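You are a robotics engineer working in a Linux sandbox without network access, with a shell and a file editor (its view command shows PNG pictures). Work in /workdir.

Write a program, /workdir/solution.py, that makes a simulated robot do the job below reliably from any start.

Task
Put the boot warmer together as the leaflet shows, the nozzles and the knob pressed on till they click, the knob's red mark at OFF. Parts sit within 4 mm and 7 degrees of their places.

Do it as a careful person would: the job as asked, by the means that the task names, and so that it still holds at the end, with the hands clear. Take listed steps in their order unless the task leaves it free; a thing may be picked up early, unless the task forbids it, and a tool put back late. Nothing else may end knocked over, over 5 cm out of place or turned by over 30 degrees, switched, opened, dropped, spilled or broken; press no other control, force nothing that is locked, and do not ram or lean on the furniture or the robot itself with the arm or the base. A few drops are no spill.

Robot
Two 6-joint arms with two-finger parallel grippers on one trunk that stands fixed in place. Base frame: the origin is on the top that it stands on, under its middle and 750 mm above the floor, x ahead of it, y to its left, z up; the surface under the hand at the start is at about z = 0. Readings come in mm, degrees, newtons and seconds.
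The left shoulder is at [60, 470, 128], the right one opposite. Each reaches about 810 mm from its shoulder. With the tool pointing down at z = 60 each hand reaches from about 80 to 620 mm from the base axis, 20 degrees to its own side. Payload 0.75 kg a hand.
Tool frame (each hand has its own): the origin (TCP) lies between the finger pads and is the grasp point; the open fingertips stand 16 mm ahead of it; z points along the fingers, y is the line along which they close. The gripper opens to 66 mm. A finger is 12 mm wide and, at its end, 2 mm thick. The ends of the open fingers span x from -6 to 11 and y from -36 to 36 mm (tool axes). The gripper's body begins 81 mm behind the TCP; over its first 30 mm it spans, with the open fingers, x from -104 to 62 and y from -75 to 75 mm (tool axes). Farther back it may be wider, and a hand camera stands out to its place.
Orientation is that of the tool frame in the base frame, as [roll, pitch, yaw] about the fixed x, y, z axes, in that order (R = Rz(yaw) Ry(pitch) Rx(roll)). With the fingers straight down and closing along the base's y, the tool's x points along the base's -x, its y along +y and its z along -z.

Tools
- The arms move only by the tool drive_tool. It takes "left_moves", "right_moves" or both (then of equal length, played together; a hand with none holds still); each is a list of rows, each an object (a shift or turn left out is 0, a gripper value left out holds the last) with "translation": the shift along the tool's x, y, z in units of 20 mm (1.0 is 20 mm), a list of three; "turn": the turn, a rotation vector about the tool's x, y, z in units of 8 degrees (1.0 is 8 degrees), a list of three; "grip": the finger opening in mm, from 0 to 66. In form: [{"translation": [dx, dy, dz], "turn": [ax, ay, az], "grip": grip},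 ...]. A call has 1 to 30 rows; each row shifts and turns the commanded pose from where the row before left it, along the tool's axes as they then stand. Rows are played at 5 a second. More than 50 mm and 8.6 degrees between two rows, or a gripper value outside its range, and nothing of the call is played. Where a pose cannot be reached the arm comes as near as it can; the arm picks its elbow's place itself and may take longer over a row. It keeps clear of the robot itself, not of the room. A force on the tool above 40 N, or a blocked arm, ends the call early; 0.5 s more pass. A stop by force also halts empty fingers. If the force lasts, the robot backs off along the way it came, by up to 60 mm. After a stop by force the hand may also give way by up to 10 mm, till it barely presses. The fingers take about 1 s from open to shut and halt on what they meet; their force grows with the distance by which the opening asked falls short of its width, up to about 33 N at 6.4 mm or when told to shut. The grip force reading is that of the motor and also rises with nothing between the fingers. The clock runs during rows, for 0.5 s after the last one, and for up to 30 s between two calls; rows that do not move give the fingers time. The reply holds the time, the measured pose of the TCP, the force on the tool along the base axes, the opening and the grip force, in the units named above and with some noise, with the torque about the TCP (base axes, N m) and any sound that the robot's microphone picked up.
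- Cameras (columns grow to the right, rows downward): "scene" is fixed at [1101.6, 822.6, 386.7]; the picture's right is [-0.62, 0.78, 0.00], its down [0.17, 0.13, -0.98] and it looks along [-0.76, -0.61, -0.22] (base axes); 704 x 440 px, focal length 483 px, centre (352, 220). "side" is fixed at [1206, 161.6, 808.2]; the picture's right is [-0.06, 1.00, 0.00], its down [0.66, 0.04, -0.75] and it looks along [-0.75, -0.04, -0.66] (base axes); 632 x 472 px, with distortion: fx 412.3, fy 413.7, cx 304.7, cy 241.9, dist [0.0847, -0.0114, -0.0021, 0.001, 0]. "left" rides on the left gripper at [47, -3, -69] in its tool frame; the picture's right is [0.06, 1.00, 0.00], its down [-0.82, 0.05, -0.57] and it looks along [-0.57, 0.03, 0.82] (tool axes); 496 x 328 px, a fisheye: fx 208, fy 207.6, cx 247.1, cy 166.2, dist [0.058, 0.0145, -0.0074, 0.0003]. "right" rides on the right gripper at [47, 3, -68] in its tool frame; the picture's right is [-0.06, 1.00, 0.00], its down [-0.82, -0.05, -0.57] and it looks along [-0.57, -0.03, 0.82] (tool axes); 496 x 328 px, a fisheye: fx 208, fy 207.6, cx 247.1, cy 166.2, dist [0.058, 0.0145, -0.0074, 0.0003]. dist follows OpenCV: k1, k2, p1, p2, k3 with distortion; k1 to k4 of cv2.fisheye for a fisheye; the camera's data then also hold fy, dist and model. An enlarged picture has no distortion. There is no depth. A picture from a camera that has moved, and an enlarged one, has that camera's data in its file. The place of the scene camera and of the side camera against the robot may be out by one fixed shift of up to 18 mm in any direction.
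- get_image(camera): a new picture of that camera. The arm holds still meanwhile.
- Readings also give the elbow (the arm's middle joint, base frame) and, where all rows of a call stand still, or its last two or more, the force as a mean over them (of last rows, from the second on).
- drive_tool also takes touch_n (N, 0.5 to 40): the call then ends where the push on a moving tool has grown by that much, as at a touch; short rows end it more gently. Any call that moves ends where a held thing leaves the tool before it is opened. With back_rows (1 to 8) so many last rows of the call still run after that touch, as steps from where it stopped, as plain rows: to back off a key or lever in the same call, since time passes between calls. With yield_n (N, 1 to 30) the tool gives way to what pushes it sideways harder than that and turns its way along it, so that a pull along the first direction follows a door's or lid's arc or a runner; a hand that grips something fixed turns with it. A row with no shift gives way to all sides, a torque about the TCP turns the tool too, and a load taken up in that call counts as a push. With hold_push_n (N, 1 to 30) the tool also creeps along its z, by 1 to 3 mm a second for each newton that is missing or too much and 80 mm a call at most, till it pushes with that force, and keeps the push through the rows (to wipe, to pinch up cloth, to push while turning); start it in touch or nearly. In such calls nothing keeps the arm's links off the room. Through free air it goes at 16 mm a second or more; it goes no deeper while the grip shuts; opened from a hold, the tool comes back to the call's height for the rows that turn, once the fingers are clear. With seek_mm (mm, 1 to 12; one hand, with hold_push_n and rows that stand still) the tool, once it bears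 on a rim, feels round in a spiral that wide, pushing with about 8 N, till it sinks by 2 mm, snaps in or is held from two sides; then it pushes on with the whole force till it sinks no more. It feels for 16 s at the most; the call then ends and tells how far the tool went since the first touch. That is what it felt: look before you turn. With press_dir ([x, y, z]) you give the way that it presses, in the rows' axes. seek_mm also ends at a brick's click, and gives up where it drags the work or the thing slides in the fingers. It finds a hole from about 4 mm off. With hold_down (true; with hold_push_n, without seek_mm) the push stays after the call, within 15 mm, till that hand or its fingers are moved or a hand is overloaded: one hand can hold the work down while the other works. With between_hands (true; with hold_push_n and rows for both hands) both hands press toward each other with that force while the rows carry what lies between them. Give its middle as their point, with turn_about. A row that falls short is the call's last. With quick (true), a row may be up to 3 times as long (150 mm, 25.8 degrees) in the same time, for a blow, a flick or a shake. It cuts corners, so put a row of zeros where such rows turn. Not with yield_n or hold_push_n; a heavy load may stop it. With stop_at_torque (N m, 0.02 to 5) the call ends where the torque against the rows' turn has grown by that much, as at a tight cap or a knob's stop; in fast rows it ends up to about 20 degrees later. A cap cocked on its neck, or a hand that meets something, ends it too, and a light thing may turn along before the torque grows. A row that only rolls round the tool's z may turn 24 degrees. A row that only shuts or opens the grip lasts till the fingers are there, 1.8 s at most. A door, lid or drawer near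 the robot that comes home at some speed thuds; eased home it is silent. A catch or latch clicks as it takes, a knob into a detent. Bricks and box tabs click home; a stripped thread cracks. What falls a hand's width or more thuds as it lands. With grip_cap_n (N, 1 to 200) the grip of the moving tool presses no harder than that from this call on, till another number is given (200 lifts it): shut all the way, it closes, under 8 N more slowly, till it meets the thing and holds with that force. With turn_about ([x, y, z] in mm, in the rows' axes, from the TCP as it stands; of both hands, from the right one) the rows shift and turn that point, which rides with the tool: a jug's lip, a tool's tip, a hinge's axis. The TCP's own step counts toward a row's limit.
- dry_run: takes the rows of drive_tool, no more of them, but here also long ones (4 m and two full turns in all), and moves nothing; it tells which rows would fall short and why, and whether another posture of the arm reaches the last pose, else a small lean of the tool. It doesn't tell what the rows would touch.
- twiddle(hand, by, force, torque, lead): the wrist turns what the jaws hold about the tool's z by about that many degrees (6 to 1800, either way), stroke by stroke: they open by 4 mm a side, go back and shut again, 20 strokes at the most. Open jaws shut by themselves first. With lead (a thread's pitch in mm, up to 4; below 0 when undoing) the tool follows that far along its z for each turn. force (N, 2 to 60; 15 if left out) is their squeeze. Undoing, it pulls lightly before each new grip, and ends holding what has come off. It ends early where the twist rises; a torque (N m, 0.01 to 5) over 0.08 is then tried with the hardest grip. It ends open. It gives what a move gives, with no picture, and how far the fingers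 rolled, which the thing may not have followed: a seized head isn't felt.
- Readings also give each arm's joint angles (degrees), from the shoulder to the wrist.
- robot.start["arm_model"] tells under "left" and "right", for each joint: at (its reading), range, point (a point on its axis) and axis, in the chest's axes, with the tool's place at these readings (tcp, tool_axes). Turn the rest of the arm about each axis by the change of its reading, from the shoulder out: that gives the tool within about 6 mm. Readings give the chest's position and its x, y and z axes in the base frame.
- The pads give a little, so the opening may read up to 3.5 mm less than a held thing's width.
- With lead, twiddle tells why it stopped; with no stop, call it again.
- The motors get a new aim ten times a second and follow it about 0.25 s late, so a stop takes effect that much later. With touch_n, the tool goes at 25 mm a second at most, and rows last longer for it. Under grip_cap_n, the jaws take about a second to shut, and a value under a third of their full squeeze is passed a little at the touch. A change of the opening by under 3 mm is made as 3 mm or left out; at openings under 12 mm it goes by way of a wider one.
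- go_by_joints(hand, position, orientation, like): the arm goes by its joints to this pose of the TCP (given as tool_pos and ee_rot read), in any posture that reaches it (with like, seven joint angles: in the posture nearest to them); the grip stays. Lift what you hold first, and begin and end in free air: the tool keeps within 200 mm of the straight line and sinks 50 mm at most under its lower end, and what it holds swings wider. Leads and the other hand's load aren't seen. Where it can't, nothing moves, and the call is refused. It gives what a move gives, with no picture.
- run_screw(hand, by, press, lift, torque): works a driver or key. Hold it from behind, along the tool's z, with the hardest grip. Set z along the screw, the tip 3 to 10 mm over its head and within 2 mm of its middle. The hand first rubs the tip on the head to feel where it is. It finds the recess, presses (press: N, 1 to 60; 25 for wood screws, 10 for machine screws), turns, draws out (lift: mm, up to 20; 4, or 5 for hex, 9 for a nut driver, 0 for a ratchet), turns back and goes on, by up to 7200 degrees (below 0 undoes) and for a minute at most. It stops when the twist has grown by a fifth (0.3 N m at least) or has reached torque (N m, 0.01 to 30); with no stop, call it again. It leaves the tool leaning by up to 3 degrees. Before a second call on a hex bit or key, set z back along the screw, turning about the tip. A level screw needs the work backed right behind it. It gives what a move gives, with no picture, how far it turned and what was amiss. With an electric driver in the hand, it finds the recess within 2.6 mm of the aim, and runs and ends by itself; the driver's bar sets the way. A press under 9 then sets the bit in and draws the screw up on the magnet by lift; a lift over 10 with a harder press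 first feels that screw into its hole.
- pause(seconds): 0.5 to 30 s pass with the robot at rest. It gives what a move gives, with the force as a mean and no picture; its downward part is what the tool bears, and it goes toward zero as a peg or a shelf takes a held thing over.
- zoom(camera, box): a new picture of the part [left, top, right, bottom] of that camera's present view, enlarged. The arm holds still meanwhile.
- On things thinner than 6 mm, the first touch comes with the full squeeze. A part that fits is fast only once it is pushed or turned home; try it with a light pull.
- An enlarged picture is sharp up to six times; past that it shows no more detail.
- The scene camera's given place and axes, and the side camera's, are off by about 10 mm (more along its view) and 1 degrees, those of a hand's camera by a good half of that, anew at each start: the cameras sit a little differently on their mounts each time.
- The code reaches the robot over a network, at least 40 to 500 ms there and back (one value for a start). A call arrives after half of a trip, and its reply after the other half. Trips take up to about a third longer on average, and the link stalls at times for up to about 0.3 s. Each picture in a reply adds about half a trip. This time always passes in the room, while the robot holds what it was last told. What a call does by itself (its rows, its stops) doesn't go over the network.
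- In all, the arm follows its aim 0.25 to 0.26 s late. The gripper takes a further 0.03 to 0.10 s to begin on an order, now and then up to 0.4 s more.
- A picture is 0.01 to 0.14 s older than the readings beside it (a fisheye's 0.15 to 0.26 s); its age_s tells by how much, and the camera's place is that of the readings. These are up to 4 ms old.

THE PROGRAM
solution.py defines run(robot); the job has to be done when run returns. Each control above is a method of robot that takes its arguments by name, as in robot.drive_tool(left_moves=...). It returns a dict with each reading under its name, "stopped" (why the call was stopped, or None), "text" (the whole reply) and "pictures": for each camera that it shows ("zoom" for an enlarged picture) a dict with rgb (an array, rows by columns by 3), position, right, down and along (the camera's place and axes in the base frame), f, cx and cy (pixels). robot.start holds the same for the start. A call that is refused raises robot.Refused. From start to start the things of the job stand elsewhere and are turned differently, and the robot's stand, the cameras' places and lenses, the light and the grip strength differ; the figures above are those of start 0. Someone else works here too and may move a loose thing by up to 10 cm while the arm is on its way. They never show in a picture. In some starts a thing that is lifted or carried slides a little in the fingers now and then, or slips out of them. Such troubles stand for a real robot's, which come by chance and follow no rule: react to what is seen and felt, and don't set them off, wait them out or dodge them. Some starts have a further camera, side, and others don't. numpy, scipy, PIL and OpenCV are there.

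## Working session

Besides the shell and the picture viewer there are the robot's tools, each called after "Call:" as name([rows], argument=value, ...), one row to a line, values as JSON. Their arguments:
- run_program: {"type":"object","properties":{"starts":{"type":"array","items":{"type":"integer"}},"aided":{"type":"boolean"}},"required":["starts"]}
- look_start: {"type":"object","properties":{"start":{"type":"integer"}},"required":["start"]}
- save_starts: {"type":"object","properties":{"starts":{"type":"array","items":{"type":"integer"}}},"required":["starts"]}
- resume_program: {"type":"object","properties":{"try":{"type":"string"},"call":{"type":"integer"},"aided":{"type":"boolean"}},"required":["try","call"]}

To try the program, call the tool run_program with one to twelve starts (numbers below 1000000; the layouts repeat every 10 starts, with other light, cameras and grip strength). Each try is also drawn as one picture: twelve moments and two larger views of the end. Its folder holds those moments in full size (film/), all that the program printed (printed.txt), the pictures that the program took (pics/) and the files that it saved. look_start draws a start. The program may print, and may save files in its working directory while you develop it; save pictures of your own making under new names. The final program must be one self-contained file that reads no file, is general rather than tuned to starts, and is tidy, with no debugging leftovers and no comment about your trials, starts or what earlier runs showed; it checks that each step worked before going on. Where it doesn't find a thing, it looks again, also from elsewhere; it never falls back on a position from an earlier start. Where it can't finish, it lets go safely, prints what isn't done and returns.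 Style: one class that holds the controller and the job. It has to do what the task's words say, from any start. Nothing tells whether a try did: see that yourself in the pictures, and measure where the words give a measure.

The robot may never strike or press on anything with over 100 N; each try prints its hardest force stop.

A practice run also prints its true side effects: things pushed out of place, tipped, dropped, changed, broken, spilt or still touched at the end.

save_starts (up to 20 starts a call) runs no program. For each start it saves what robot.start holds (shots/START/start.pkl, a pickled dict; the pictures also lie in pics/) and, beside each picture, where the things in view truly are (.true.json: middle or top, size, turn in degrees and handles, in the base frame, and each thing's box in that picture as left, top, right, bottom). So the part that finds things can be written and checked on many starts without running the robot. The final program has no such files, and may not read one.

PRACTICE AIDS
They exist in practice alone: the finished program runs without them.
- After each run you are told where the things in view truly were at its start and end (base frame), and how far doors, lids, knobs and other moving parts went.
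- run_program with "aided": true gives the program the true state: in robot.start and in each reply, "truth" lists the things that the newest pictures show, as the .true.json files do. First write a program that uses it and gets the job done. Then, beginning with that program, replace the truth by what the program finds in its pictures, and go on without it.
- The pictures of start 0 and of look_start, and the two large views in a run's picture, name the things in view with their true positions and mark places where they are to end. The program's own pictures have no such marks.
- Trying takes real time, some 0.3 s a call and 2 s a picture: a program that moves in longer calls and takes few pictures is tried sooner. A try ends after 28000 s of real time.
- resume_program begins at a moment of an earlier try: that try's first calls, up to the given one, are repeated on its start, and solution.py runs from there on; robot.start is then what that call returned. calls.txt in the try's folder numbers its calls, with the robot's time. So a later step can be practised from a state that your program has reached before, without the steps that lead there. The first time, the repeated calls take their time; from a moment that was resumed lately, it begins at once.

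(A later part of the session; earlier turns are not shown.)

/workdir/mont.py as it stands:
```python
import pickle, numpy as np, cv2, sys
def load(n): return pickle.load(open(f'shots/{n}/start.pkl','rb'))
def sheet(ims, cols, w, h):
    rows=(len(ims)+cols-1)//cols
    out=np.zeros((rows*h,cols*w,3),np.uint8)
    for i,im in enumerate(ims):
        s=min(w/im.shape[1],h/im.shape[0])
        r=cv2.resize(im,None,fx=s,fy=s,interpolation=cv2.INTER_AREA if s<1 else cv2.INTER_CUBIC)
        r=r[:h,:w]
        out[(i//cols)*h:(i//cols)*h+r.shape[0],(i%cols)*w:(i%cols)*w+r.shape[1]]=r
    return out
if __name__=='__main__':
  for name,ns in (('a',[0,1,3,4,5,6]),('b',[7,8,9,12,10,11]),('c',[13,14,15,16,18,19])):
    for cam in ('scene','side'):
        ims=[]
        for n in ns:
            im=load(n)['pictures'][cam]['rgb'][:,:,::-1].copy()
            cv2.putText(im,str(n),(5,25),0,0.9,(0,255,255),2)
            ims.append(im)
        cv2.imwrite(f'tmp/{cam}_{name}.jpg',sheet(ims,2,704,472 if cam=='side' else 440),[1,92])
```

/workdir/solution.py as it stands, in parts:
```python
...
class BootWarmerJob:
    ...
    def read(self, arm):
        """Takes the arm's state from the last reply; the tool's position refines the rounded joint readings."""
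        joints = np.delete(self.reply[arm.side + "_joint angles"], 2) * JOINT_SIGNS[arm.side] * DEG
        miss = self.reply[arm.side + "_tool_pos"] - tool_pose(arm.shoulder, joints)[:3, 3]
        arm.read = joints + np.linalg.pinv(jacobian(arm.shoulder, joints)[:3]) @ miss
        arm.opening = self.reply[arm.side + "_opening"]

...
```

```bash
cd /workdir && cat tmp/before.txt | head -20; cat dev.py | head -12 | cut -c1-200; cat build.py
```

```text
Traceback (most recent call last):
 File "/workdir/t_sim.py", line 22, in <module>
 j=job(n);j.__class__=Sim;j.leaflet_home=j.leaflet.pose;t0=time.time();print('==',n)
 File "/workdir/t_plan.py", line 6, in job
 P,leaf=pickle.load(open(f'tmp/parts{n}.pkl','rb'));j=BootWarmerJob(Rb())
 ~~~~~~~~~~~~~^^^^^^
 File "/workdir/tmp/all2.py", line 1115, in __init__
 self.troubles = (RuntimeError, ValueError, IndexError, robot.Refused)
 ^^^^^^^^^^^^^
AttributeError: 'Rb' object has no attribute 'Refused'
Traceback (most recent call last):
 File "/workdir/t_sim.py", line 22, in <module>
 j=job(n);j.__class__=Sim;j.leaflet_home=j.leaflet.pose;t0=time.time();print('==',n)
 File "/workdir/t_plan.py", line 6, in job
 P,leaf=pickle.load(open(f'tmp/parts{n}.pkl','rb'));j=BootWarmerJob(Rb())
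 ~~~~~~~~~~~~~^^^^^^
 File "/workdir/tmp/all3.py", line 1115, in __init__
 self.troubles = (RuntimeError, ValueError, IndexError, robot.Refused)
 ^^^^^^^^^^^^^
AttributeError: 'Rb' object has no attribute 'Refused'
import sys,pickle,time,json,glob,os
sys.path.insert(0,'/workdir')
_src=''.join(open(_f).read() for _f in sorted(glob.glob('/workdir/src/*.py')));_f='/workdir/tmp/all%d.py'%(os.getpid()%4);open(_f,'w').write(_src);exec(compile(_src,_f,'exec'))
np.set_printoptions(precision=2,suppress=True,linewidth=170)
from mont import sheet
B=pose(about(2,45*DEG),[442,53,9])
def draw(v,things,others=(),s=2,col=(255,0,255),im=None):
    if im is None: im=cv2.resize(v.rgb[:,:,::-1],None,fx=s,fy=s,interpolation=cv2.INTER_CUBIC)
    if things:
        X,u,n=visible_edges(v,things,others,4)
        for a in (u+0.5)*s-0.5: cv2.circle(im,(int(round(a[0]*8)),int(round(a[1]*8))),5,col,-1,cv2.LINE_AA,3)
    return im
import sys,glob
s=''.join(open(f).read() for f in sorted(glob.glob('/workdir/src/*.py')))
for f in sys.argv[1:]: s+='\n\n'+open(f).read()
open('/workdir/solution.py','w').write(s)
```

```bash
cd /workdir && ls && cat allplan.sh && sed -n 1,80p t_plan.py && cat finalize.py | head -60
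```

```text
allplan.sh
build.py
dev.py
dv.sh
ends.py
finalize.py
lib0.py
logsheet.py
mont.py
old
ov.py
pics
replay.py
runs
sheet.py
shots
show.py
solution.py
src
st.py
start0
stock.py
t_base.py
t_cal.py
t_far.py
t_find.py
t_fr.py
t_inhand.py
t_inv.py
t_kp.py
t_leaf.py
t_lift.py
t_map.py
t_mark.py
t_mark2.py
t_mit.py
t_noleaf.py
t_odd.py
t_parts.py
t_ph.py
t_ph2.py
t_ph3.py
t_plan.py
t_prep.py
t_push.py
t_r1.py
t_r2.py
t_route.py
t_s1.py
t_s2.py
t_s3.py
t_s4.py
t_s5.py
t_s6.py
t_sel.py
t_sim.py
t_slip.py
t_top.py
t_v.py
t_x.py
t_yaw.py
t_yaw2.py
tmp
tr.py
x1.py
x10.py
x11.py
x2.py
x3.py
x4.py
x5.py
x6.py
x7.py
x8.py
x9.py
x_dev.py
x_log.py
(python3 t_sim.py ${1:-0 1 12 4 3} > tmp/o1 2>&1 &  python3 t_sim.py ${2:-5 7 8 9 6} > tmp/o2 2>&1; wait); cat tmp/o1 tmp/o2 | sed 's/\.\([] ]\)/\1/g; s/  */ /g'
from dev import *
MODELS={m.name:m for m in KIT}
class Rb:
    start=pickle.load(open('shots/3/start.pkl','rb'))
def job(n):
    P,leaf=pickle.load(open(f'tmp/parts{n}.pkl','rb'));j=BootWarmerJob(Rb())
    j.base,j.board,j.leaflet=thing(BASE,B),thing(BOARD,B@BOARD_FROM_BASE),thing(LEAFLET,leaf);j.surveyed=True
    j.parts=[thing(MODELS[m],p) for m,p in P]
    for a in j.arms: a.read=PARKED.copy();a.aim=PARKED.copy();a.opening=66
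    return j
def describe(w):
    h=w.hold;t=w.part.pose@h
    return f"{w.arm.side[0]} m{w.merit:.1f} tilt{np.arccos(-h[2,2])/DEG:.0f} {'flip' if h[2,0]>0 else ''} z{h[2,3]:.0f} part{middle_of(w.part).round()} {'lying' if w.part.pose[2,2]<.5 else ''} skew{np.arcsin(abs(h[2,1]))/DEG:.0f} seat{seat_pose(w.seat)[:2,3].round() if w.seat else ''} q{(posture(w.arm.shoulder,t)/DEG).round()[1:]}"
if __name__=='__main__':
  for n in map(int,sys.argv[1:]):
    j=job(n);print('==',n)
    for m in KIT:
        t=time.time();w=j.plan(m)
        if np.isfinite(w.merit): print(m.name[:5],describe(w),f'{time.time()-t:.0f}s');p,s=w.part,w.seat
        else: p=[p for p in j.parts if p.model is m and not p.seat][0];s=j.free_seats(m)[0];print(m.name[:5],'NO WAY',middle_of(p).round(),p.pose[:3,2])
        if w.merit<-5:
            t=time.time();w=j.best_pinch(p);print('   NO pinch:',describe(w) if np.isfinite(w.merit) else 'none',f'{time.time()-t:.0f}s')
        p.seat=s;p.pose=seat_pose(s)
import glob,ast,re,collections
s=''.join(open(f).read() for f in sorted(glob.glob('/workdir/src/*.py')))
s=''.join(l for l in s.splitlines(True) if not l.strip().startswith('self.note('))
s='''"""Puts the boot warmer together: knob, short tubes, mitten nozzles, long tubes, boot nozzles.

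The things are known as edge models, which are fitted to enlarged pictures. Lengths are in mm, angles in radians."""

'''+s
t=ast.parse(s)
for i,l in enumerate(s.split('\n')):
    if len(l)>120: print('long',i+1,len(l))
names=collections.Counter(re.findall(r'\w+',s))
print('once:',[n for n in {x.name for x in ast.walk(t) if isinstance(x,ast.FunctionDef)}|{x.id for b in t.body if isinstance(b,ast.Assign) for x in ast.walk(b) if isinstance(x,ast.Name) and isinstance(x.ctx,ast.Store)} if names[n]<2])
for f in ast.walk(t):
    if isinstance(f,ast.FunctionDef):
        st={x.id for x in ast.walk(f) if isinstance(x,ast.Name) and isinstance(x.ctx,ast.Store)}|{a.arg for a in f.args.args}
        ld={x.id for x in ast.walk(f) if isinstance(x,ast.Name) and isinstance(x.ctx,ast.Load)}
        if st-ld-{'_'}: print('unused',f.name,st-ld-{'_'})
sa={x.attr for x in ast.walk(t) if isinstance(x,ast.Attribute) and isinstance(x.ctx,ast.Store)}|{k.arg for x in ast.walk(t) if isinstance(x,ast.Call) and getattr(x.func,'id','')in('Record','shape','turned') for k in x.keywords if k.arg}
la={x.attr for x in ast.walk(t) if isinstance(x,ast.Attribute) and isinstance(x.ctx,ast.Load)}
print('attrs never read',sa-la)
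import builtins
top={x.name for x in t.body if isinstance(x,(ast.FunctionDef,ast.ClassDef))}|{x.id for x in ast.walk(t) if isinstance(x,ast.Name) and isinstance(x.ctx,ast.Store)}|{a.arg for x in ast.walk(t) if isinstance(x,ast.arguments) for a in x.args+[y for y in(x.vararg,x.kwarg) if y]}|{x.name for x in ast.walk(t) if isinstance(x,(ast.FunctionDef,ast.ExceptHandler))}|{a.asname or a.name for x in t.body if isinstance(x,(ast.Import,ast.ImportFrom)) for a in x.names}|set(dir(builtins))
print('undefined',{x.id for x in ast.walk(t) if isinstance(x,ast.Name)}-top)
meth={x.name for c in t.body if isinstance(c,ast.ClassDef) for x in c.body if isinstance(x,ast.FunctionDef)}
print('self attrs undefined',{x.attr for x in ast.walk(t) if isinstance(x,ast.Attribute) and getattr(x.value,'id','')=='self'}-meth-sa)
open('/workdir/solution.py','w').write(s);print(len(s.split('\n')),'lines')
```

```bash
cd /workdir && sed -i 's/^class Rb:/class Rb:\n    Refused=KeyError/' t_plan.py && cat t_sim.py && time sh allplan.sh
```

```text
from t_plan import *
BootWarmerJob.note=lambda *a,**k:None
def describe(w):
    h=w.holds[0];t=w.part.pose@h
    return f"{w.part.model.name[:5]} {w.arm.side[0]} m{w.merit:.1f} tilt{np.arccos(-h[2,2])/DEG:.0f}{' flip' if h[2,0]>0 else ''} z{aim_of(h)[2]:.0f} b{np.linalg.norm(h[:3,3]-aim_of(h)):.0f} op{w.opening:.0f} {middle_of(w.part).round()[:2]}{'' if standing(w.part) else 'L'} sk{np.arcsin(abs(h[2,1]))/DEG:.0f} q{(posture(w.arm.shoulder,t)/DEG).round()[1:]}"
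class Sim(BootWarmerJob):
    def note(s,*a,**k): pass
    def pick(s,w):
        s.w=w;w.arm.held=w.part;g=inverse(w.holds[0]);aim=aim_of(w.holds[0])
        w.arm.grasp=twist(np.r_[0,0,0,turn_of(swing(g[:3,2],unit(g[:3,2]*(1,0,1))))],carry(g,[aim])[0])@g
    def put_on(s,arm,seat):
        p=arm.held;p.seat=seat;p.pose=seat_pose(seat);arm.held=None
        if s.w.merit<-4.5: print(' put',describe(s.w))
    def set_down(s,arm,ways=()):
        t=time.time();p=arm.held;d=describe(s.w);p.pose=s.find_rest(arm,ways);p.price+=2;arm.held=None
        print(' clear' if ways else ' stage',d,'->',middle_of(p).round()[:2],p.pose[:3,2].round(1),'%.0fs'%(time.time()-t))
    def move_leaflet(s,sl):
        t=time.time();s.leaflet.price+=3;s.leaflet.pose=sl.path[-1]
        print(' leaflet m%.1f'%sl.merit,sl.arm.side,sl.path[-1][:2,3].round(),round(yaw(sl.path[-1])),'for',ways and describe(ways[0]),'%.0fs'%(time.time()-t))
if __name__=='__main__':
  for n in map(int,sys.argv[1:]):
    j=job(n);j.__class__=Sim;j.leaflet_home=j.leaflet.pose;t0=time.time();print('==',n)
    for k in range(22):
        if not j.undone(): break
        try: j.advance(j.undone()[0])
        except RuntimeError as e: print(' TROUBLE',e);break
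    if distance(j.leaflet.pose,j.leaflet_home)>20: j.move_leaflet(j.find_slide([j.leaflet_home],()))
    print(' steps',k,'%.0fs'%(time.time()-t0))
== 0
 stage mitte l m-8.9 tilt99 z16 b12 op63 [621 133]L sk9 q[ 48 54 -8 52 -69] -> [449 357] [-0.2 1 -0.2] 3s
 steps 10 50s
== 1
 stage mitte r m-4.9 tilt100 z30 b4 op63 [232 -9]L sk1 q[32 80 -0 67 73] -> [151 19] [ 0.8 0.6 -0.2] 1s
 put mitte l m-5.5 tilt25 z42 b7 op61 [445 95] sk0 q[ 44 33 26 106 -92]
 stage long r m-6.3 tilt114 flip z22 b5 op54 [ 163 -243]L sk2 q[ 20 109 3 76 7] -> [ 104 -146] [-0.5 -0.9 0 ] 1s
 steps 11 77s
== 12
 steps 9 20s
== 4
 stage mitte r m-5.7 tilt102 z16 b4 op63 [271 -28]L sk7 q[29 85 -2 64 50] -> [ 223 -265] [ 0.5 0.9 -0.2] 2s
 steps 10 32s
== 3
Traceback (most recent call last):
 File "/workdir/t_sim.py", line 25, in <module>
 try: j.advance(j.undone()[0])
 ~~~~~~~~~^^^^^^^^^^^^^^^
 File "/workdir/tmp/all2.py", line 2170, in advance
 return self.move_leaflet(slide)
 ~~~~~~~~~~~~~~~~~^^^^^^^
 File "/workdir/t_sim.py", line 19, in move_leaflet
 print(' leaflet m%.1f'%sl.merit,sl.arm.side,sl.path[-1][:2,3].round(),round(yaw(sl.path[-1])),'for',ways and describe(ways[0]),'%.0fs'%(time.time()-t))
 ^^^^
NameError: name 'ways' is not defined
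== 5
Traceback (most recent call last):
 File "/workdir/t_sim.py", line 25, in <module>
 try: j.advance(j.undone()[0])
 ~~~~~~~~~^^^^^^^^^^^^^^^
 File "/workdir/tmp/all3.py", line 2170, in advance
 return self.move_leaflet(slide)
 ~~~~~~~~~~~~~~~~~^^^^^^^
 File "/workdir/t_sim.py", line 19, in move_leaflet
 print(' leaflet m%.1f'%sl.merit,sl.arm.side,sl.path[-1][:2,3].round(),round(yaw(sl.path[-1])),'for',ways and describe(ways[0]),'%.0fs'%(time.time()-t))
 ^^^^
NameError: name 'ways' is not defined
real	3m15.814s
user	6m21.496s
sys	0m0.657s
```

```bash
cd /workdir && diff -r old/src_v28 src
```

```text
diff -r old/src_v28/a_geom.py src/a_geom.py
89a90,94
> def set_upright(m):
>     """A pose tipped about its origin till its z points up."""
>     return pose(swing(m[:3, 2], UP) @ m[:3, :3], m[:3, 3])
> 
> 
diff -r old/src_v28/c_arm.py src/c_arm.py
24c24,25
<                             [(x, y, 238 + 0.62 * x) for x in range(20, 81, 12) for y in (-42, 42)]])
---
>                             [(x, y, 238 + 0.62 * x) for x in range(20, 81, 12) for y in (-42, 42)],
>                             [ELBOW + about(1, a * DEG) @ (28, y, 0) for a in range(0, 91, 22) for y in (-20, 0, 20)]])
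diff -r old/src_v28/e_find.py src/e_find.py
125,126c125,126
<     """How a part at rest may differ from its record: a standing one hardly leans or changes its height."""
<     if part.pose[2, 2] > np.cos(4 * DEG):
---
>     """How a part at rest may differ from its record: one that stands free hardly leans or changes its height."""
>     if part.pose[2, 2] > np.cos(4 * DEG) and not part.seat:
diff -r old/src_v28/m_job.py src/m_job.py
127c127
<         for _ in range(6):
---
>         for allowance in [1] * 6 + [2.5] * 4:
130c130
<             if np.linalg.norm(miss) < 1:
---
>             if np.linalg.norm(miss) < allowance:
diff -r old/src_v28/p_work.py src/p_work.py
234a235,249
>     def straighten(self, arm, seat, goal):
>         """Tips the hand, and swings it if it needs room for that, till the held nozzle stands upright on its tube.
> 
>         A cocked nozzle jams, and would pull the tube out if it were lifted. Returns the tool's goal anew."""
>         part, home, swings = arm.held, goal @ arm.grasp, np.arange(-3, 4)
>         self.check_hold(arm, self.held_view(arm), [arm.grasp])
>         rise = shift((part.pose[2, 3] - home[2, 3]) * UP)
>         goals = inverse(rise) @ set_upright(part.pose) @ AZIMUTHS[swings] @ inverse(arm.grasp)
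>         merits = ease(arm.shoulder, goals, spread_for(part.model), self.scene(part, seat)) - abs(swings)
>         self.note("straighten", text=(part.pose[:2, 2] / DEG, rise[2, 3], merits))
>         if np.isfinite(merits.max()):
>             goal = goals[merits.argmax()]
>             self.glide(arm, rise @ goal, 2.5, free=False)
>         return goal
> 
250,252c265,271
<         told += self.glide(arm, goal, 2.5, free=False)
<         snapped, short = self.press(arm, goal, 11 if part.model.clicks else 7)
<         part.snapped = snapped or SNAP in told
---
>         for attempt in range(1 if seat.host is self.base else 3):
>             goal = self.straighten(arm, seat, goal) if attempt else goal
>             told += self.glide(arm, goal, 2.5, free=False)
>             snapped, short = self.press(arm, goal, 11 if part.model.clicks else 7)
>             part.snapped = snapped or SNAP in told
>             if part.snapped or short < 8:
>                 break
286c305
<         """Presses with the shut fingers on the top of a part that has not yet clicked."""
---
>         """Presses with the shut fingers on the top of a part that has not yet clicked, and so also rights it."""
292,295c311,314
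<         arm, goal = way.arm, self.come_up(way)
<         self.glide(arm, shift(10 * UP) @ goal, grip=0)
<         self.settle(arm, shift(5 * UP) @ goal, 1, 2)
<         part.pose = seat_pose(part.seat)
---
>         arm, top = way.arm, self.come_up(way)
>         self.glide(arm, shift(10 * UP) @ top, grip=0)
>         self.settle(arm, shift(5 * UP) @ top, 1, 2)
>         goal, part.pose = set_upright(part.pose) @ way.holds[0], seat_pose(part.seat)
```

```bash
cd /workdir && sed -i "s/,'for',ways and describe(ways\[0\])//" t_sim.py && time sh allplan.sh "3 9 6" "5 7 8"
```

```text
== 3
 leaflet m-0.5 left [ 20 215] -12 0s
 stage boot l m-10.9 tilt69 z43 b12 op66 [745 189]L sk26 q[ 61 39 12 35 123] -> [633 343] [0 0 1] 3s
 leaflet m-0.6 left [177 235] 30 0s
 steps 11 45s
== 9
 stage boot r m-4.9 tilt55 z52 b6 op66 [ 235 -137]L sk0 q[ 23 104 34 72 41] -> [ 105 -105] [0 0 1] 3s
 leaflet m-1.4 left [ 20 215] -12 0s
 leaflet m-2.3 left [144 257] 43 0s
 steps 11 36s
== 6
 clear long r m-0.6 tilt1 z119 b0 op54 [ 262 -272] sk0 q[-11 123 0 67 -3] -> [ 180 -308] [0 0 1] 3s
 stage boot r m-0.6 tilt45 z42 b0 op66 [ 275 -181]L sk0 q[ 12 129 62 52 53] -> [ 22 -149] [0 0 1] 5s
 stage knob l m-4.2 tilt8 z12 b12 op54 [440 210] sk0 q[23 97 -0 53 2] -> [511 380] [0 0 1] 5s
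 leaflet m-0.6 left [ 20 215] -12 0s
 clear long l m-0.7 tilt31 z119 b1 op54 [585 153] sk0 q[33 66 0 49 -0] -> [633 343] [0 0 1] 2s
 clear boot l m-13.5 tilt98 z43 b14 op58 [711 147]L sk11 q[59 41 -5 38 77] -> [407 315] [ 0.9 -0.3 0 ] 3s
 put mitte l m-6.8 tilt55 flip z18 b3 op61 [445 95] sk0 q[ 66 11 -54 133 -74]
 leaflet m-0.6 left [216 279] 45 0s
 steps 15 82s
== 5
 leaflet m-0.6 left [ 20 215] -12 0s
 stage short l m-7.9 tilt53 z101 b6 op54 [734 171] sk0 q[ 54 42 -21 34 26] -> [366 313] [0 0 1] 3s
 stage mitte r m-8.8 tilt50 flip z46 b10 op63 [605 35]L sk17 q[ 63 42 50 35 -73] -> [88 -4] [0 0 1] 31s
 leaflet m-0.5 left [185 269] 36 0s
 steps 12 121s
== 7
 clear long l m-0.6 tilt19 z119 b1 op54 [572 281] sk0 q[26 74 -1 61 2] -> [428 336] [0 0 1] 3s
 stage boot l m-2.9 tilt45 z52 b6 op66 [671 194]L sk0 q[ 47 66 -46 39 -93] -> [692 284] [0 0 1] 2s
 stage mitte r m-4.9 tilt103 flip z30 b4 op63 [ 361 -205]L sk0 q[ 20 103 2 59 71] -> [ 22 -149] [-0.5 -0.9 -0.2] 9s
 leaflet m-0.7 left [ 20 215] -12 0s
 stage mitte l m-10.4 tilt67 flip z46 b12 op63 [644 92]L sk21 q[ 59 41 -31 53 61] -> [528 278] [0 0 1] 2s
 leaflet m-0.7 left [204 270] 55 0s
 steps 14 58s
== 8
 stage short l m-5.1 tilt88 flip z42 b4 op54 [276 161]L sk1 q[ 17 109 0 54 -13] -> [257 125] [0.8 0.6 0 ] 1s
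 stage mitte r m-4.7 tilt97 z30 b3 op63 [ 356 -133]L sk2 q[ 28 89 1 68 -28] -> [151 19] [ 0.8 0.6 -0.2] 3s
 put mitte l m-6.0 tilt25 z42 b7 op61 [445 95] sk0 q[ 38 44 25 97 -85]
 steps 11 87s
real	4m27.387s
user	8m43.498s
sys	0m1.514s
```

```bash
cd /workdir && python3 finalize.py && python3 -c "import ast;ast.parse(open('solution.py').read())" && cp solution.py old/final_v29.py && rm -rf old/src_v29 && cp -r src old/src_v29 && grep -n "note\|truth\|open(" solution.py | head
```

```text
once: ['__init__', 'run']
unused joints {'self'}
unused skin {'self'}
unused expected_pose {'self'}
attrs never read set()
undefined set()
self attrs undefined set()
2253 lines
1513:        """Fits a resting part to the views, in place of its earlier record, and notes how well they bear it out."""
```

Call:
run_program(starts=[173,170,174,178,179,175])

```text
start 173: the program ran to its end; ended at 1173 s after 577 calls; force stops 0; side effects: none; picture: runs/053_start173/film.png
truly, at the start (base frame, mm): long air tube middle [157.0, -204.0, 18.0], turned 143.0 degrees; short air tube middle [263.0, 55.0, 62.0], turned 156.0 degrees; short air tube middle [584.0, 34.0, 53.0], turned -81.0 degrees; long air tube middle [682.0, 134.0, 83.0], turned -64.0 degrees; boot nozzle middle [229.0, -238.0, 25.0], turned 176.0 degrees; mitten nozzle middle [360.0, -108.0, 28.0], turned 117.0 degrees; mitten nozzle middle [545.0, 206.0, 46.0], turned -156.0 degrees; boot nozzle middle [744.0, 189.0, 25.0], turned -45.0 degrees; timer knob middle [490.0, 245.0, 19.0], turned 10.0 degrees; boot warmer leaflet middle [178.0, 235.0, 133.0], turned 30.0 degrees; boot warmer base middle [442.0, 53.0, 46.0], turned 45.0 degrees; warmer parts board middle [421.0, 74.0, 15.0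], turned 45.0 degrees
truly, at the end (base frame, mm): long air tube middle [355.0, 5.0, 140.0], turned -71.0 degrees; short air tube middle [445.0, 95.0, 110.0], turned -177.0 degrees; short air tube middle [399.0, 49.0, 110.0], turned -106.0 degrees; long air tube middle [489.0, 141.0, 140.0], turned -139.0 degrees; boot nozzle middle [355.0, 5.0, 236.0], turned 176.0 degrees; mitten nozzle middle [399.0, 49.0, 179.0], turned -119.0 degrees; mitten nozzle middle [445.0, 95.0, 179.0], turned -130.0 degrees; boot nozzle middle [489.0, 141.0, 236.0], turned 3.0 degrees; timer knob middle [469.0, 26.0, 67.0], turned 45.0 degrees; yellow t-shirt middle [555.0, 599.0, 34.0], its own corners (two of the hem, then the upper outer ends) [[581.0, 663.0, 1.0], [578.0, 593.0, 1.0], [470.0, 528.0, 1.0], [510.0, 619.0, 1.0]], the middle of its top edge [529.0, 602.0, 63.0], 17% lying open; boot warmer leaflet middle [179.0, 237.0, 133.0], turned 31.0 degrees
done: the boot warmer is put together

start 170: the program ran to its end; ended at 1184 s after 506 calls; force stops 0; side effects: none; picture: runs/053_start170/film.png
truly, at the start (base frame, mm): long air tube middle [169.0, -210.0, 83.0], turned -155.0 degrees; short air tube middle [291.0, -51.0, 62.0], turned 45.0 degrees; short air tube middle [546.0, 204.0, 62.0], turned 45.0 degrees; long air tube middle [569.0, 270.0, 92.0], turned -6.0 degrees; boot nozzle middle [318.0, -248.0, 25.0], turned 130.0 degrees; mitten nozzle middle [393.0, -178.0, 18.0], turned 8.0 degrees; mitten nozzle middle [620.0, 133.0, 28.0], turned 47.0 degrees; boot nozzle middle [655.0, 202.0, 43.0], turned 45.0 degrees; timer knob middle [358.0, 217.0, 10.0], turned 33.0 degrees; empty cider bottle middle [85.0, 792.0,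 200.0], turned -45.0 degrees; empty drink can middle [148.0, 912.0, 111.0], turned -23.0 degrees; boot warmer base middle [442.0, 53.0, 46.0], turned 45.0 degrees; warmer parts board middle [421.0, 74.0, 15.0], turned 45.0 degrees; yellow t-shirt middle [555.0, 599.0, 34.0], its own corners (two of the hem, then the upper outer ends) [[581.0, 663.0, 1.0], [578.0, 593.0, 1.0], [470.0, 528.0, 1.0], [510.0, 619.0, 1.0]], the middle of its top edge [529.0, 601.0, 64.0], 17% lying open; empty drink can middle [141.0, 1018.0, 111.0], turned -67.0 degrees; boot warmer leaflet middle [156.0, 240.0, 133.0], turned 42.0 degrees
truly, at the end (base frame, mm): long air tube middle [355.0, 4.0, 140.0], turned 80.0 degrees; short air tube middle [445.0, 96.0, 110.0], turned -20.0 degrees; short air tube middle [399.0, 50.0, 110.0], turned 9.0 degrees; long air tube middle [489.0, 140.0, 140.0], turned -40.0 degrees; boot nozzle middle [355.0, 4.0, 236.0], turned -123.0 degrees; mitten nozzle middle [399.0, 50.0, 179.0], turned -180.0 degrees; mitten nozzle middle [445.0, 96.0, 179.0], turned 82.0 degrees; boot nozzle middle [489.0, 140.0, 236.0], turned 61.0 degrees; timer knob middle [469.0, 26.0, 67.0], turned 45.0 degrees; yellow t-shirt middle [555.0, 599.0, 34.0], its own corners (two of the hem, then the upper outer ends) [[581.0, 663.0, 1.0], [578.0, 593.0, 1.0], [470.0, 528.0, 1.0], [510.0, 619.0, 1.0]], the middle of its top edge [529.0, 601.0, 64.0], 17% lying open; boot warmer leaflet middle [156.0, 240.0, 133.0], turned 42.0 degrees
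done: the boot warmer is put together

start 174: the program ran to its end; ended at 1057 s after 516 calls; force stops 0; side effects: none; picture: runs/053_start174/film.png
truly, at the start (base frame, mm): long air tube middle [150.0, -169.0, 83.0], turned 164.0 degrees; short air tube middle [542.0, -11.0, 53.0], turned -128.0 degrees; short air tube middle [546.0, 204.0, 62.0], turned 45.0 degrees; long air tube middle [650.0, 84.0, 83.0], turned -105.0 degrees; boot nozzle middle [390.0, -230.0, 25.0], turned 151.0 degrees; mitten nozzle middle [272.0, -27.0, 28.0], turned 26.0 degrees; mitten nozzle middle [601.0, 149.0, 46.0], turned 45.0 degrees; boot nozzle middle [655.0, 202.0, 43.0], turned 45.0 degrees; timer knob middle [414.0, 271.0, 10.0], turned -94.0 degrees; boot warmer leaflet middle [184.0, 241.0, 133.0], turned 45.0 degrees; boot warmer base middle [442.0, 53.0, 46.0], turned 45.0 degrees; warmer parts board middle [421.0, 74.0, 15.0], turned 45.0 degrees
truly, at the end (base frame, mm): long air tube middle [354.0, 5.0, 140.0], turned 100.0 degrees; short air tube middle [444.0, 96.0, 110.0], turned -141.0 degrees; short air tube middle [400.0, 50.0, 110.0], turned 119.0 degrees; long air tube middle [490.0, 141.0, 140.0], turned 180.0 degrees; boot nozzle middle [354.0, 5.0, 236.0], turned 54.0 degrees; mitten nozzle middle [400.0, 50.0, 179.0], turned -112.0 degrees; mitten nozzle middle [444.0, 96.0, 179.0], turned 5.0 degrees; boot nozzle middle [490.0, 140.0, 236.0], turned 44.0 degrees; timer knob middle [469.0, 27.0, 67.0], turned 45.0 degrees; yellow t-shirt middle [555.0, 599.0, 34.0], its own corners (two of the hem, then the upper outer ends) [[581.0, 663.0, 1.0], [578.0, 594.0, 1.0], [470.0, 528.0, 1.0], [510.0, 620.0, 1.0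]], the middle of its top edge [529.0, 602.0, 64.0], 17% lying open; boot warmer leaflet middle [184.0, 241.0, 133.0], turned 45.0 degrees
done: the boot warmer is put together

start 178: the program ran to its end; ended at 1342 s after 556 calls; force stops 0; side effects: none; picture: runs/053_start178/film.png
truly, at the start (base frame, mm): long air tube middle [221.0, -249.0, 83.0], turned -109.0 degrees; short air tube middle [276.0, 160.0, 18.0], turned -132.0 degrees; short air tube middle [546.0, 204.0, 62.0], turned 45.0 degrees; long air tube middle [595.0, 253.0, 92.0], turned 45.0 degrees; boot nozzle middle [160.0, -173.0, 24.0], turned -134.0 degrees; mitten nozzle middle [356.0, -132.0, 28.0], turned 25.0 degrees; mitten nozzle middle [601.0, 148.0, 46.0], turned 45.0 degrees; boot nozzle middle [655.0, 202.0, 43.0], turned 45.0 degrees; timer knob middle [383.0, 251.0, 10.0], turned -123.0 degrees; boot warmer leaflet middle [150.0, 260.0, 133.0], turned 35.0 degrees; boot warmer base middle [442.0, 53.0, 46.0], turned 45.0 degrees; warmer parts board middle [421.0, 74.0, 15.0], turned 45.0 degrees
truly, at the end (base frame, mm): long air tube middle [354.0, 5.0, 140.0], turned 147.0 degrees; short air tube middle [399.0, 50.0, 110.0], turned 97.0 degrees; short air tube middle [445.0, 95.0, 110.0], turned -22.0 degrees; long air tube middle [490.0, 141.0, 140.0], turned -80.0 degrees; boot nozzle middle [354.0, 5.0, 236.0], turned -76.0 degrees; mitten nozzle middle [399.0, 50.0, 179.0], turned -170.0 degrees; mitten nozzle middle [445.0, 95.0, 179.0], turned -21.0 degrees; boot nozzle middle [490.0, 141.0, 236.0], turned 61.0 degrees; timer knob middle [469.0, 26.0, 67.0], turned 45.0 degrees; yellow t-shirt middle [555.0, 599.0, 34.0],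 its own corners (two of the hem, then the upper outer ends) [[581.0, 663.0, 1.0], [578.0, 593.0, 1.0], [470.0, 528.0, 1.0], [510.0, 619.0, 1.0]], the middle of its top edge [529.0, 601.0, 64.0], 17% lying open; boot warmer leaflet middle [150.0, 260.0, 133.0], turned 35.0 degrees
done: the boot warmer is put together

start 179: the program ran to its end; ended at 1103 s after 492 calls; force stops 0; side effects: none; picture: runs/053_start179/film.png
truly, at the start (base frame, mm): long air tube middle [265.0, -275.0, 83.0], turned -46.0 degrees; short air tube middle [308.0, 148.0, 53.0], turned -84.0 degrees; short air tube middle [561.0, 238.0, 62.0], turned -161.0 degrees; long air tube middle [677.0, 115.0, 83.0], turned -143.0 degrees; boot nozzle middle [236.0, -136.0, 34.0], turned 164.0 degrees; mitten nozzle middle [398.0, -138.0, 19.0], turned -13.0 degrees; mitten nozzle middle [601.0, 148.0, 46.0], turned 45.0 degrees; boot nozzle middle [655.0, 202.0, 43.0], turned 45.0 degrees; timer knob middle [426.0, 287.0, 10.0], turned 47.0 degrees; boot warmer leaflet middle [148.0, 255.0, 133.0], turned 42.0 degrees; boot warmer base middle [442.0, 53.0, 46.0], turned 45.0 degrees; warmer parts board middle [421.0, 74.0, 15.0], turned 45.0 degrees
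truly, at the end (base frame, mm): long air tube middle [353.0, 5.0, 140.0], turned -140.0 degrees; short air tube middle [445.0, 96.0, 110.0], turned -79.0 degrees; short air tube middle [399.0, 51.0, 110.0], turned -97.0 degrees; long air tube middle [490.0, 141.0, 140.0], turned 143.0 degrees; boot nozzle middle [490.0, 141.0, 236.0], turned 84.0 degrees; mitten nozzle middle [399.0, 51.0, 179.0], turned -72.0 degrees; mitten nozzle middle [445.0, 96.0, 179.0], turned 21.0 degrees; boot nozzle middle [353.0, 5.0, 236.0], turned 40.0 degrees; timer knob middle [469.0, 26.0, 67.0], turned 45.0 degrees; yellow t-shirt middle [555.0, 599.0, 34.0], its own corners (two of the hem, then the upper outer ends) [[581.0, 663.0, 1.0], [578.0, 593.0, 1.0], [470.0, 528.0, 1.0], [510.0, 619.0, 1.0]], the middle of its top edge [529.0, 601.0, 64.0], 17% lying open; boot warmer leaflet middle [152.0, 240.0, 133.0], turned 42.0 degrees
done: the boot warmer is put together

start 175: the program ran to its end; ended at 1599 s after 662 calls; force stops 0; side effects: none; picture: runs/053_start175/film.png
truly, at the start (base frame, mm): long air tube middle [204.0, -120.0, 92.0], turned 143.0 degrees; short air tube middle [338.0, 142.0, 62.0], turned -20.0 degrees; short air tube middle [733.0, 172.0, 53.0], turned -87.0 degrees; long air tube middle [567.0, 234.0, 92.0], turned 53.0 degrees; boot nozzle middle [240.0, -242.0, 25.0], turned -81.0 degrees; mitten nozzle middle [340.0, -104.0, 28.0], turned -37.0 degrees; mitten nozzle middle [604.0, 36.0, 19.0], turned -153.0 degrees; boot nozzle middle [655.0, 202.0, 43.0], turned 45.0 degrees; timer knob middle [443.0, 200.0, 19.0], turned -53.0 degrees; boot warmer leaflet middle [185.0, 269.0, 133.0], turned 36.0 degrees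; boot warmer base middle [442.0, 53.0, 46.0], turned 45.0 degrees; warmer parts board middle [421.0, 74.0, 15.0], turned 45.0 degrees; oak stave middle [213.0, -56.0, -167.0], turned 45.0 degrees; oak stave middle [183.0, -85.0, -167.0], turned 45.0 degrees; press pan middle [332.0, 163.0, -125.0], turned 45.0 degrees; oak stave middle [153.0, -115.0, -167.0], turned 45.0 degrees
truly, at the end (base frame, mm): long air tube middle [355.0, 4.0, 140.0], turned 39.0 degrees; short air tube middle [445.0, 96.0, 110.0], turned 6.0 degrees; short air tube middle [400.0, 51.0, 110.0], turned -62.0 degrees; long air tube middle [491.0, 140.0, 140.0], turned 46.0 degrees; boot nozzle middle [355.0, 4.0, 236.0], turned -154.0 degrees; mitten nozzle middle [400.0, 51.0, 179.0], turned -119.0 degrees; mitten nozzle middle [446.0, 96.0, 179.0], turned 104.0 degrees; boot nozzle middle [491.0, 140.0, 236.0], turned 93.0 degrees; timer knob middle [469.0, 26.0, 67.0], turned 43.0 degrees; boot warmer leaflet middle [180.0, 266.0, 133.0], turned 36.0 degrees; yellow t-shirt middle [555.0, 599.0, 34.0], its own corners (two of the hem, then the upper outer ends) [[581.0, 663.0, 1.0], [578.0, 594.0, 1.0], [470.0, 528.0, 1.0], [510.0, 620.0, 1.0]], the middle of its top edge [529.0, 602.0, 64.0], 17% lying open
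setback: stopped in row 7 (right hand): the held thing left the tool; the commanded pose is now the measured one
setback: the mitten nozzle is no longer where it was
done: the boot warmer is put together
```

```bash
cd /workdir && cmp solution.py old/final_v29.py && echo same && cat ends.py && python3 ends.py 053 && ls runs | tail -8
```

```text
same
import sys,glob,cv2,numpy as np
ims=[]
for pat in sys.argv[1:]:
    for d in sorted(glob.glob('/workdir/runs/'+pat+'*')):
        f=sorted(glob.glob(d+'/film/*.png'))
        if not f: continue
        i=cv2.imread(f[-1])[:, 150:650];i=cv2.resize(i,(400,int(400*i.shape[0]/i.shape[1])),interpolation=cv2.INTER_AREA)
        cv2.putText(i,d.split('start')[1],(4,22),0,0.8,(0,255,255),2);ims.append(i)
while len(ims)%4: ims.append(ims[0]*0)
cv2.imwrite('/workdir/tmp/a.jpg',np.vstack([np.hstack(ims[k:k+4]) for k in range(0,len(ims),4)]))
052_start165
052_start176
053_start170
053_start173
053_start174
053_start175
053_start178
053_start179
```

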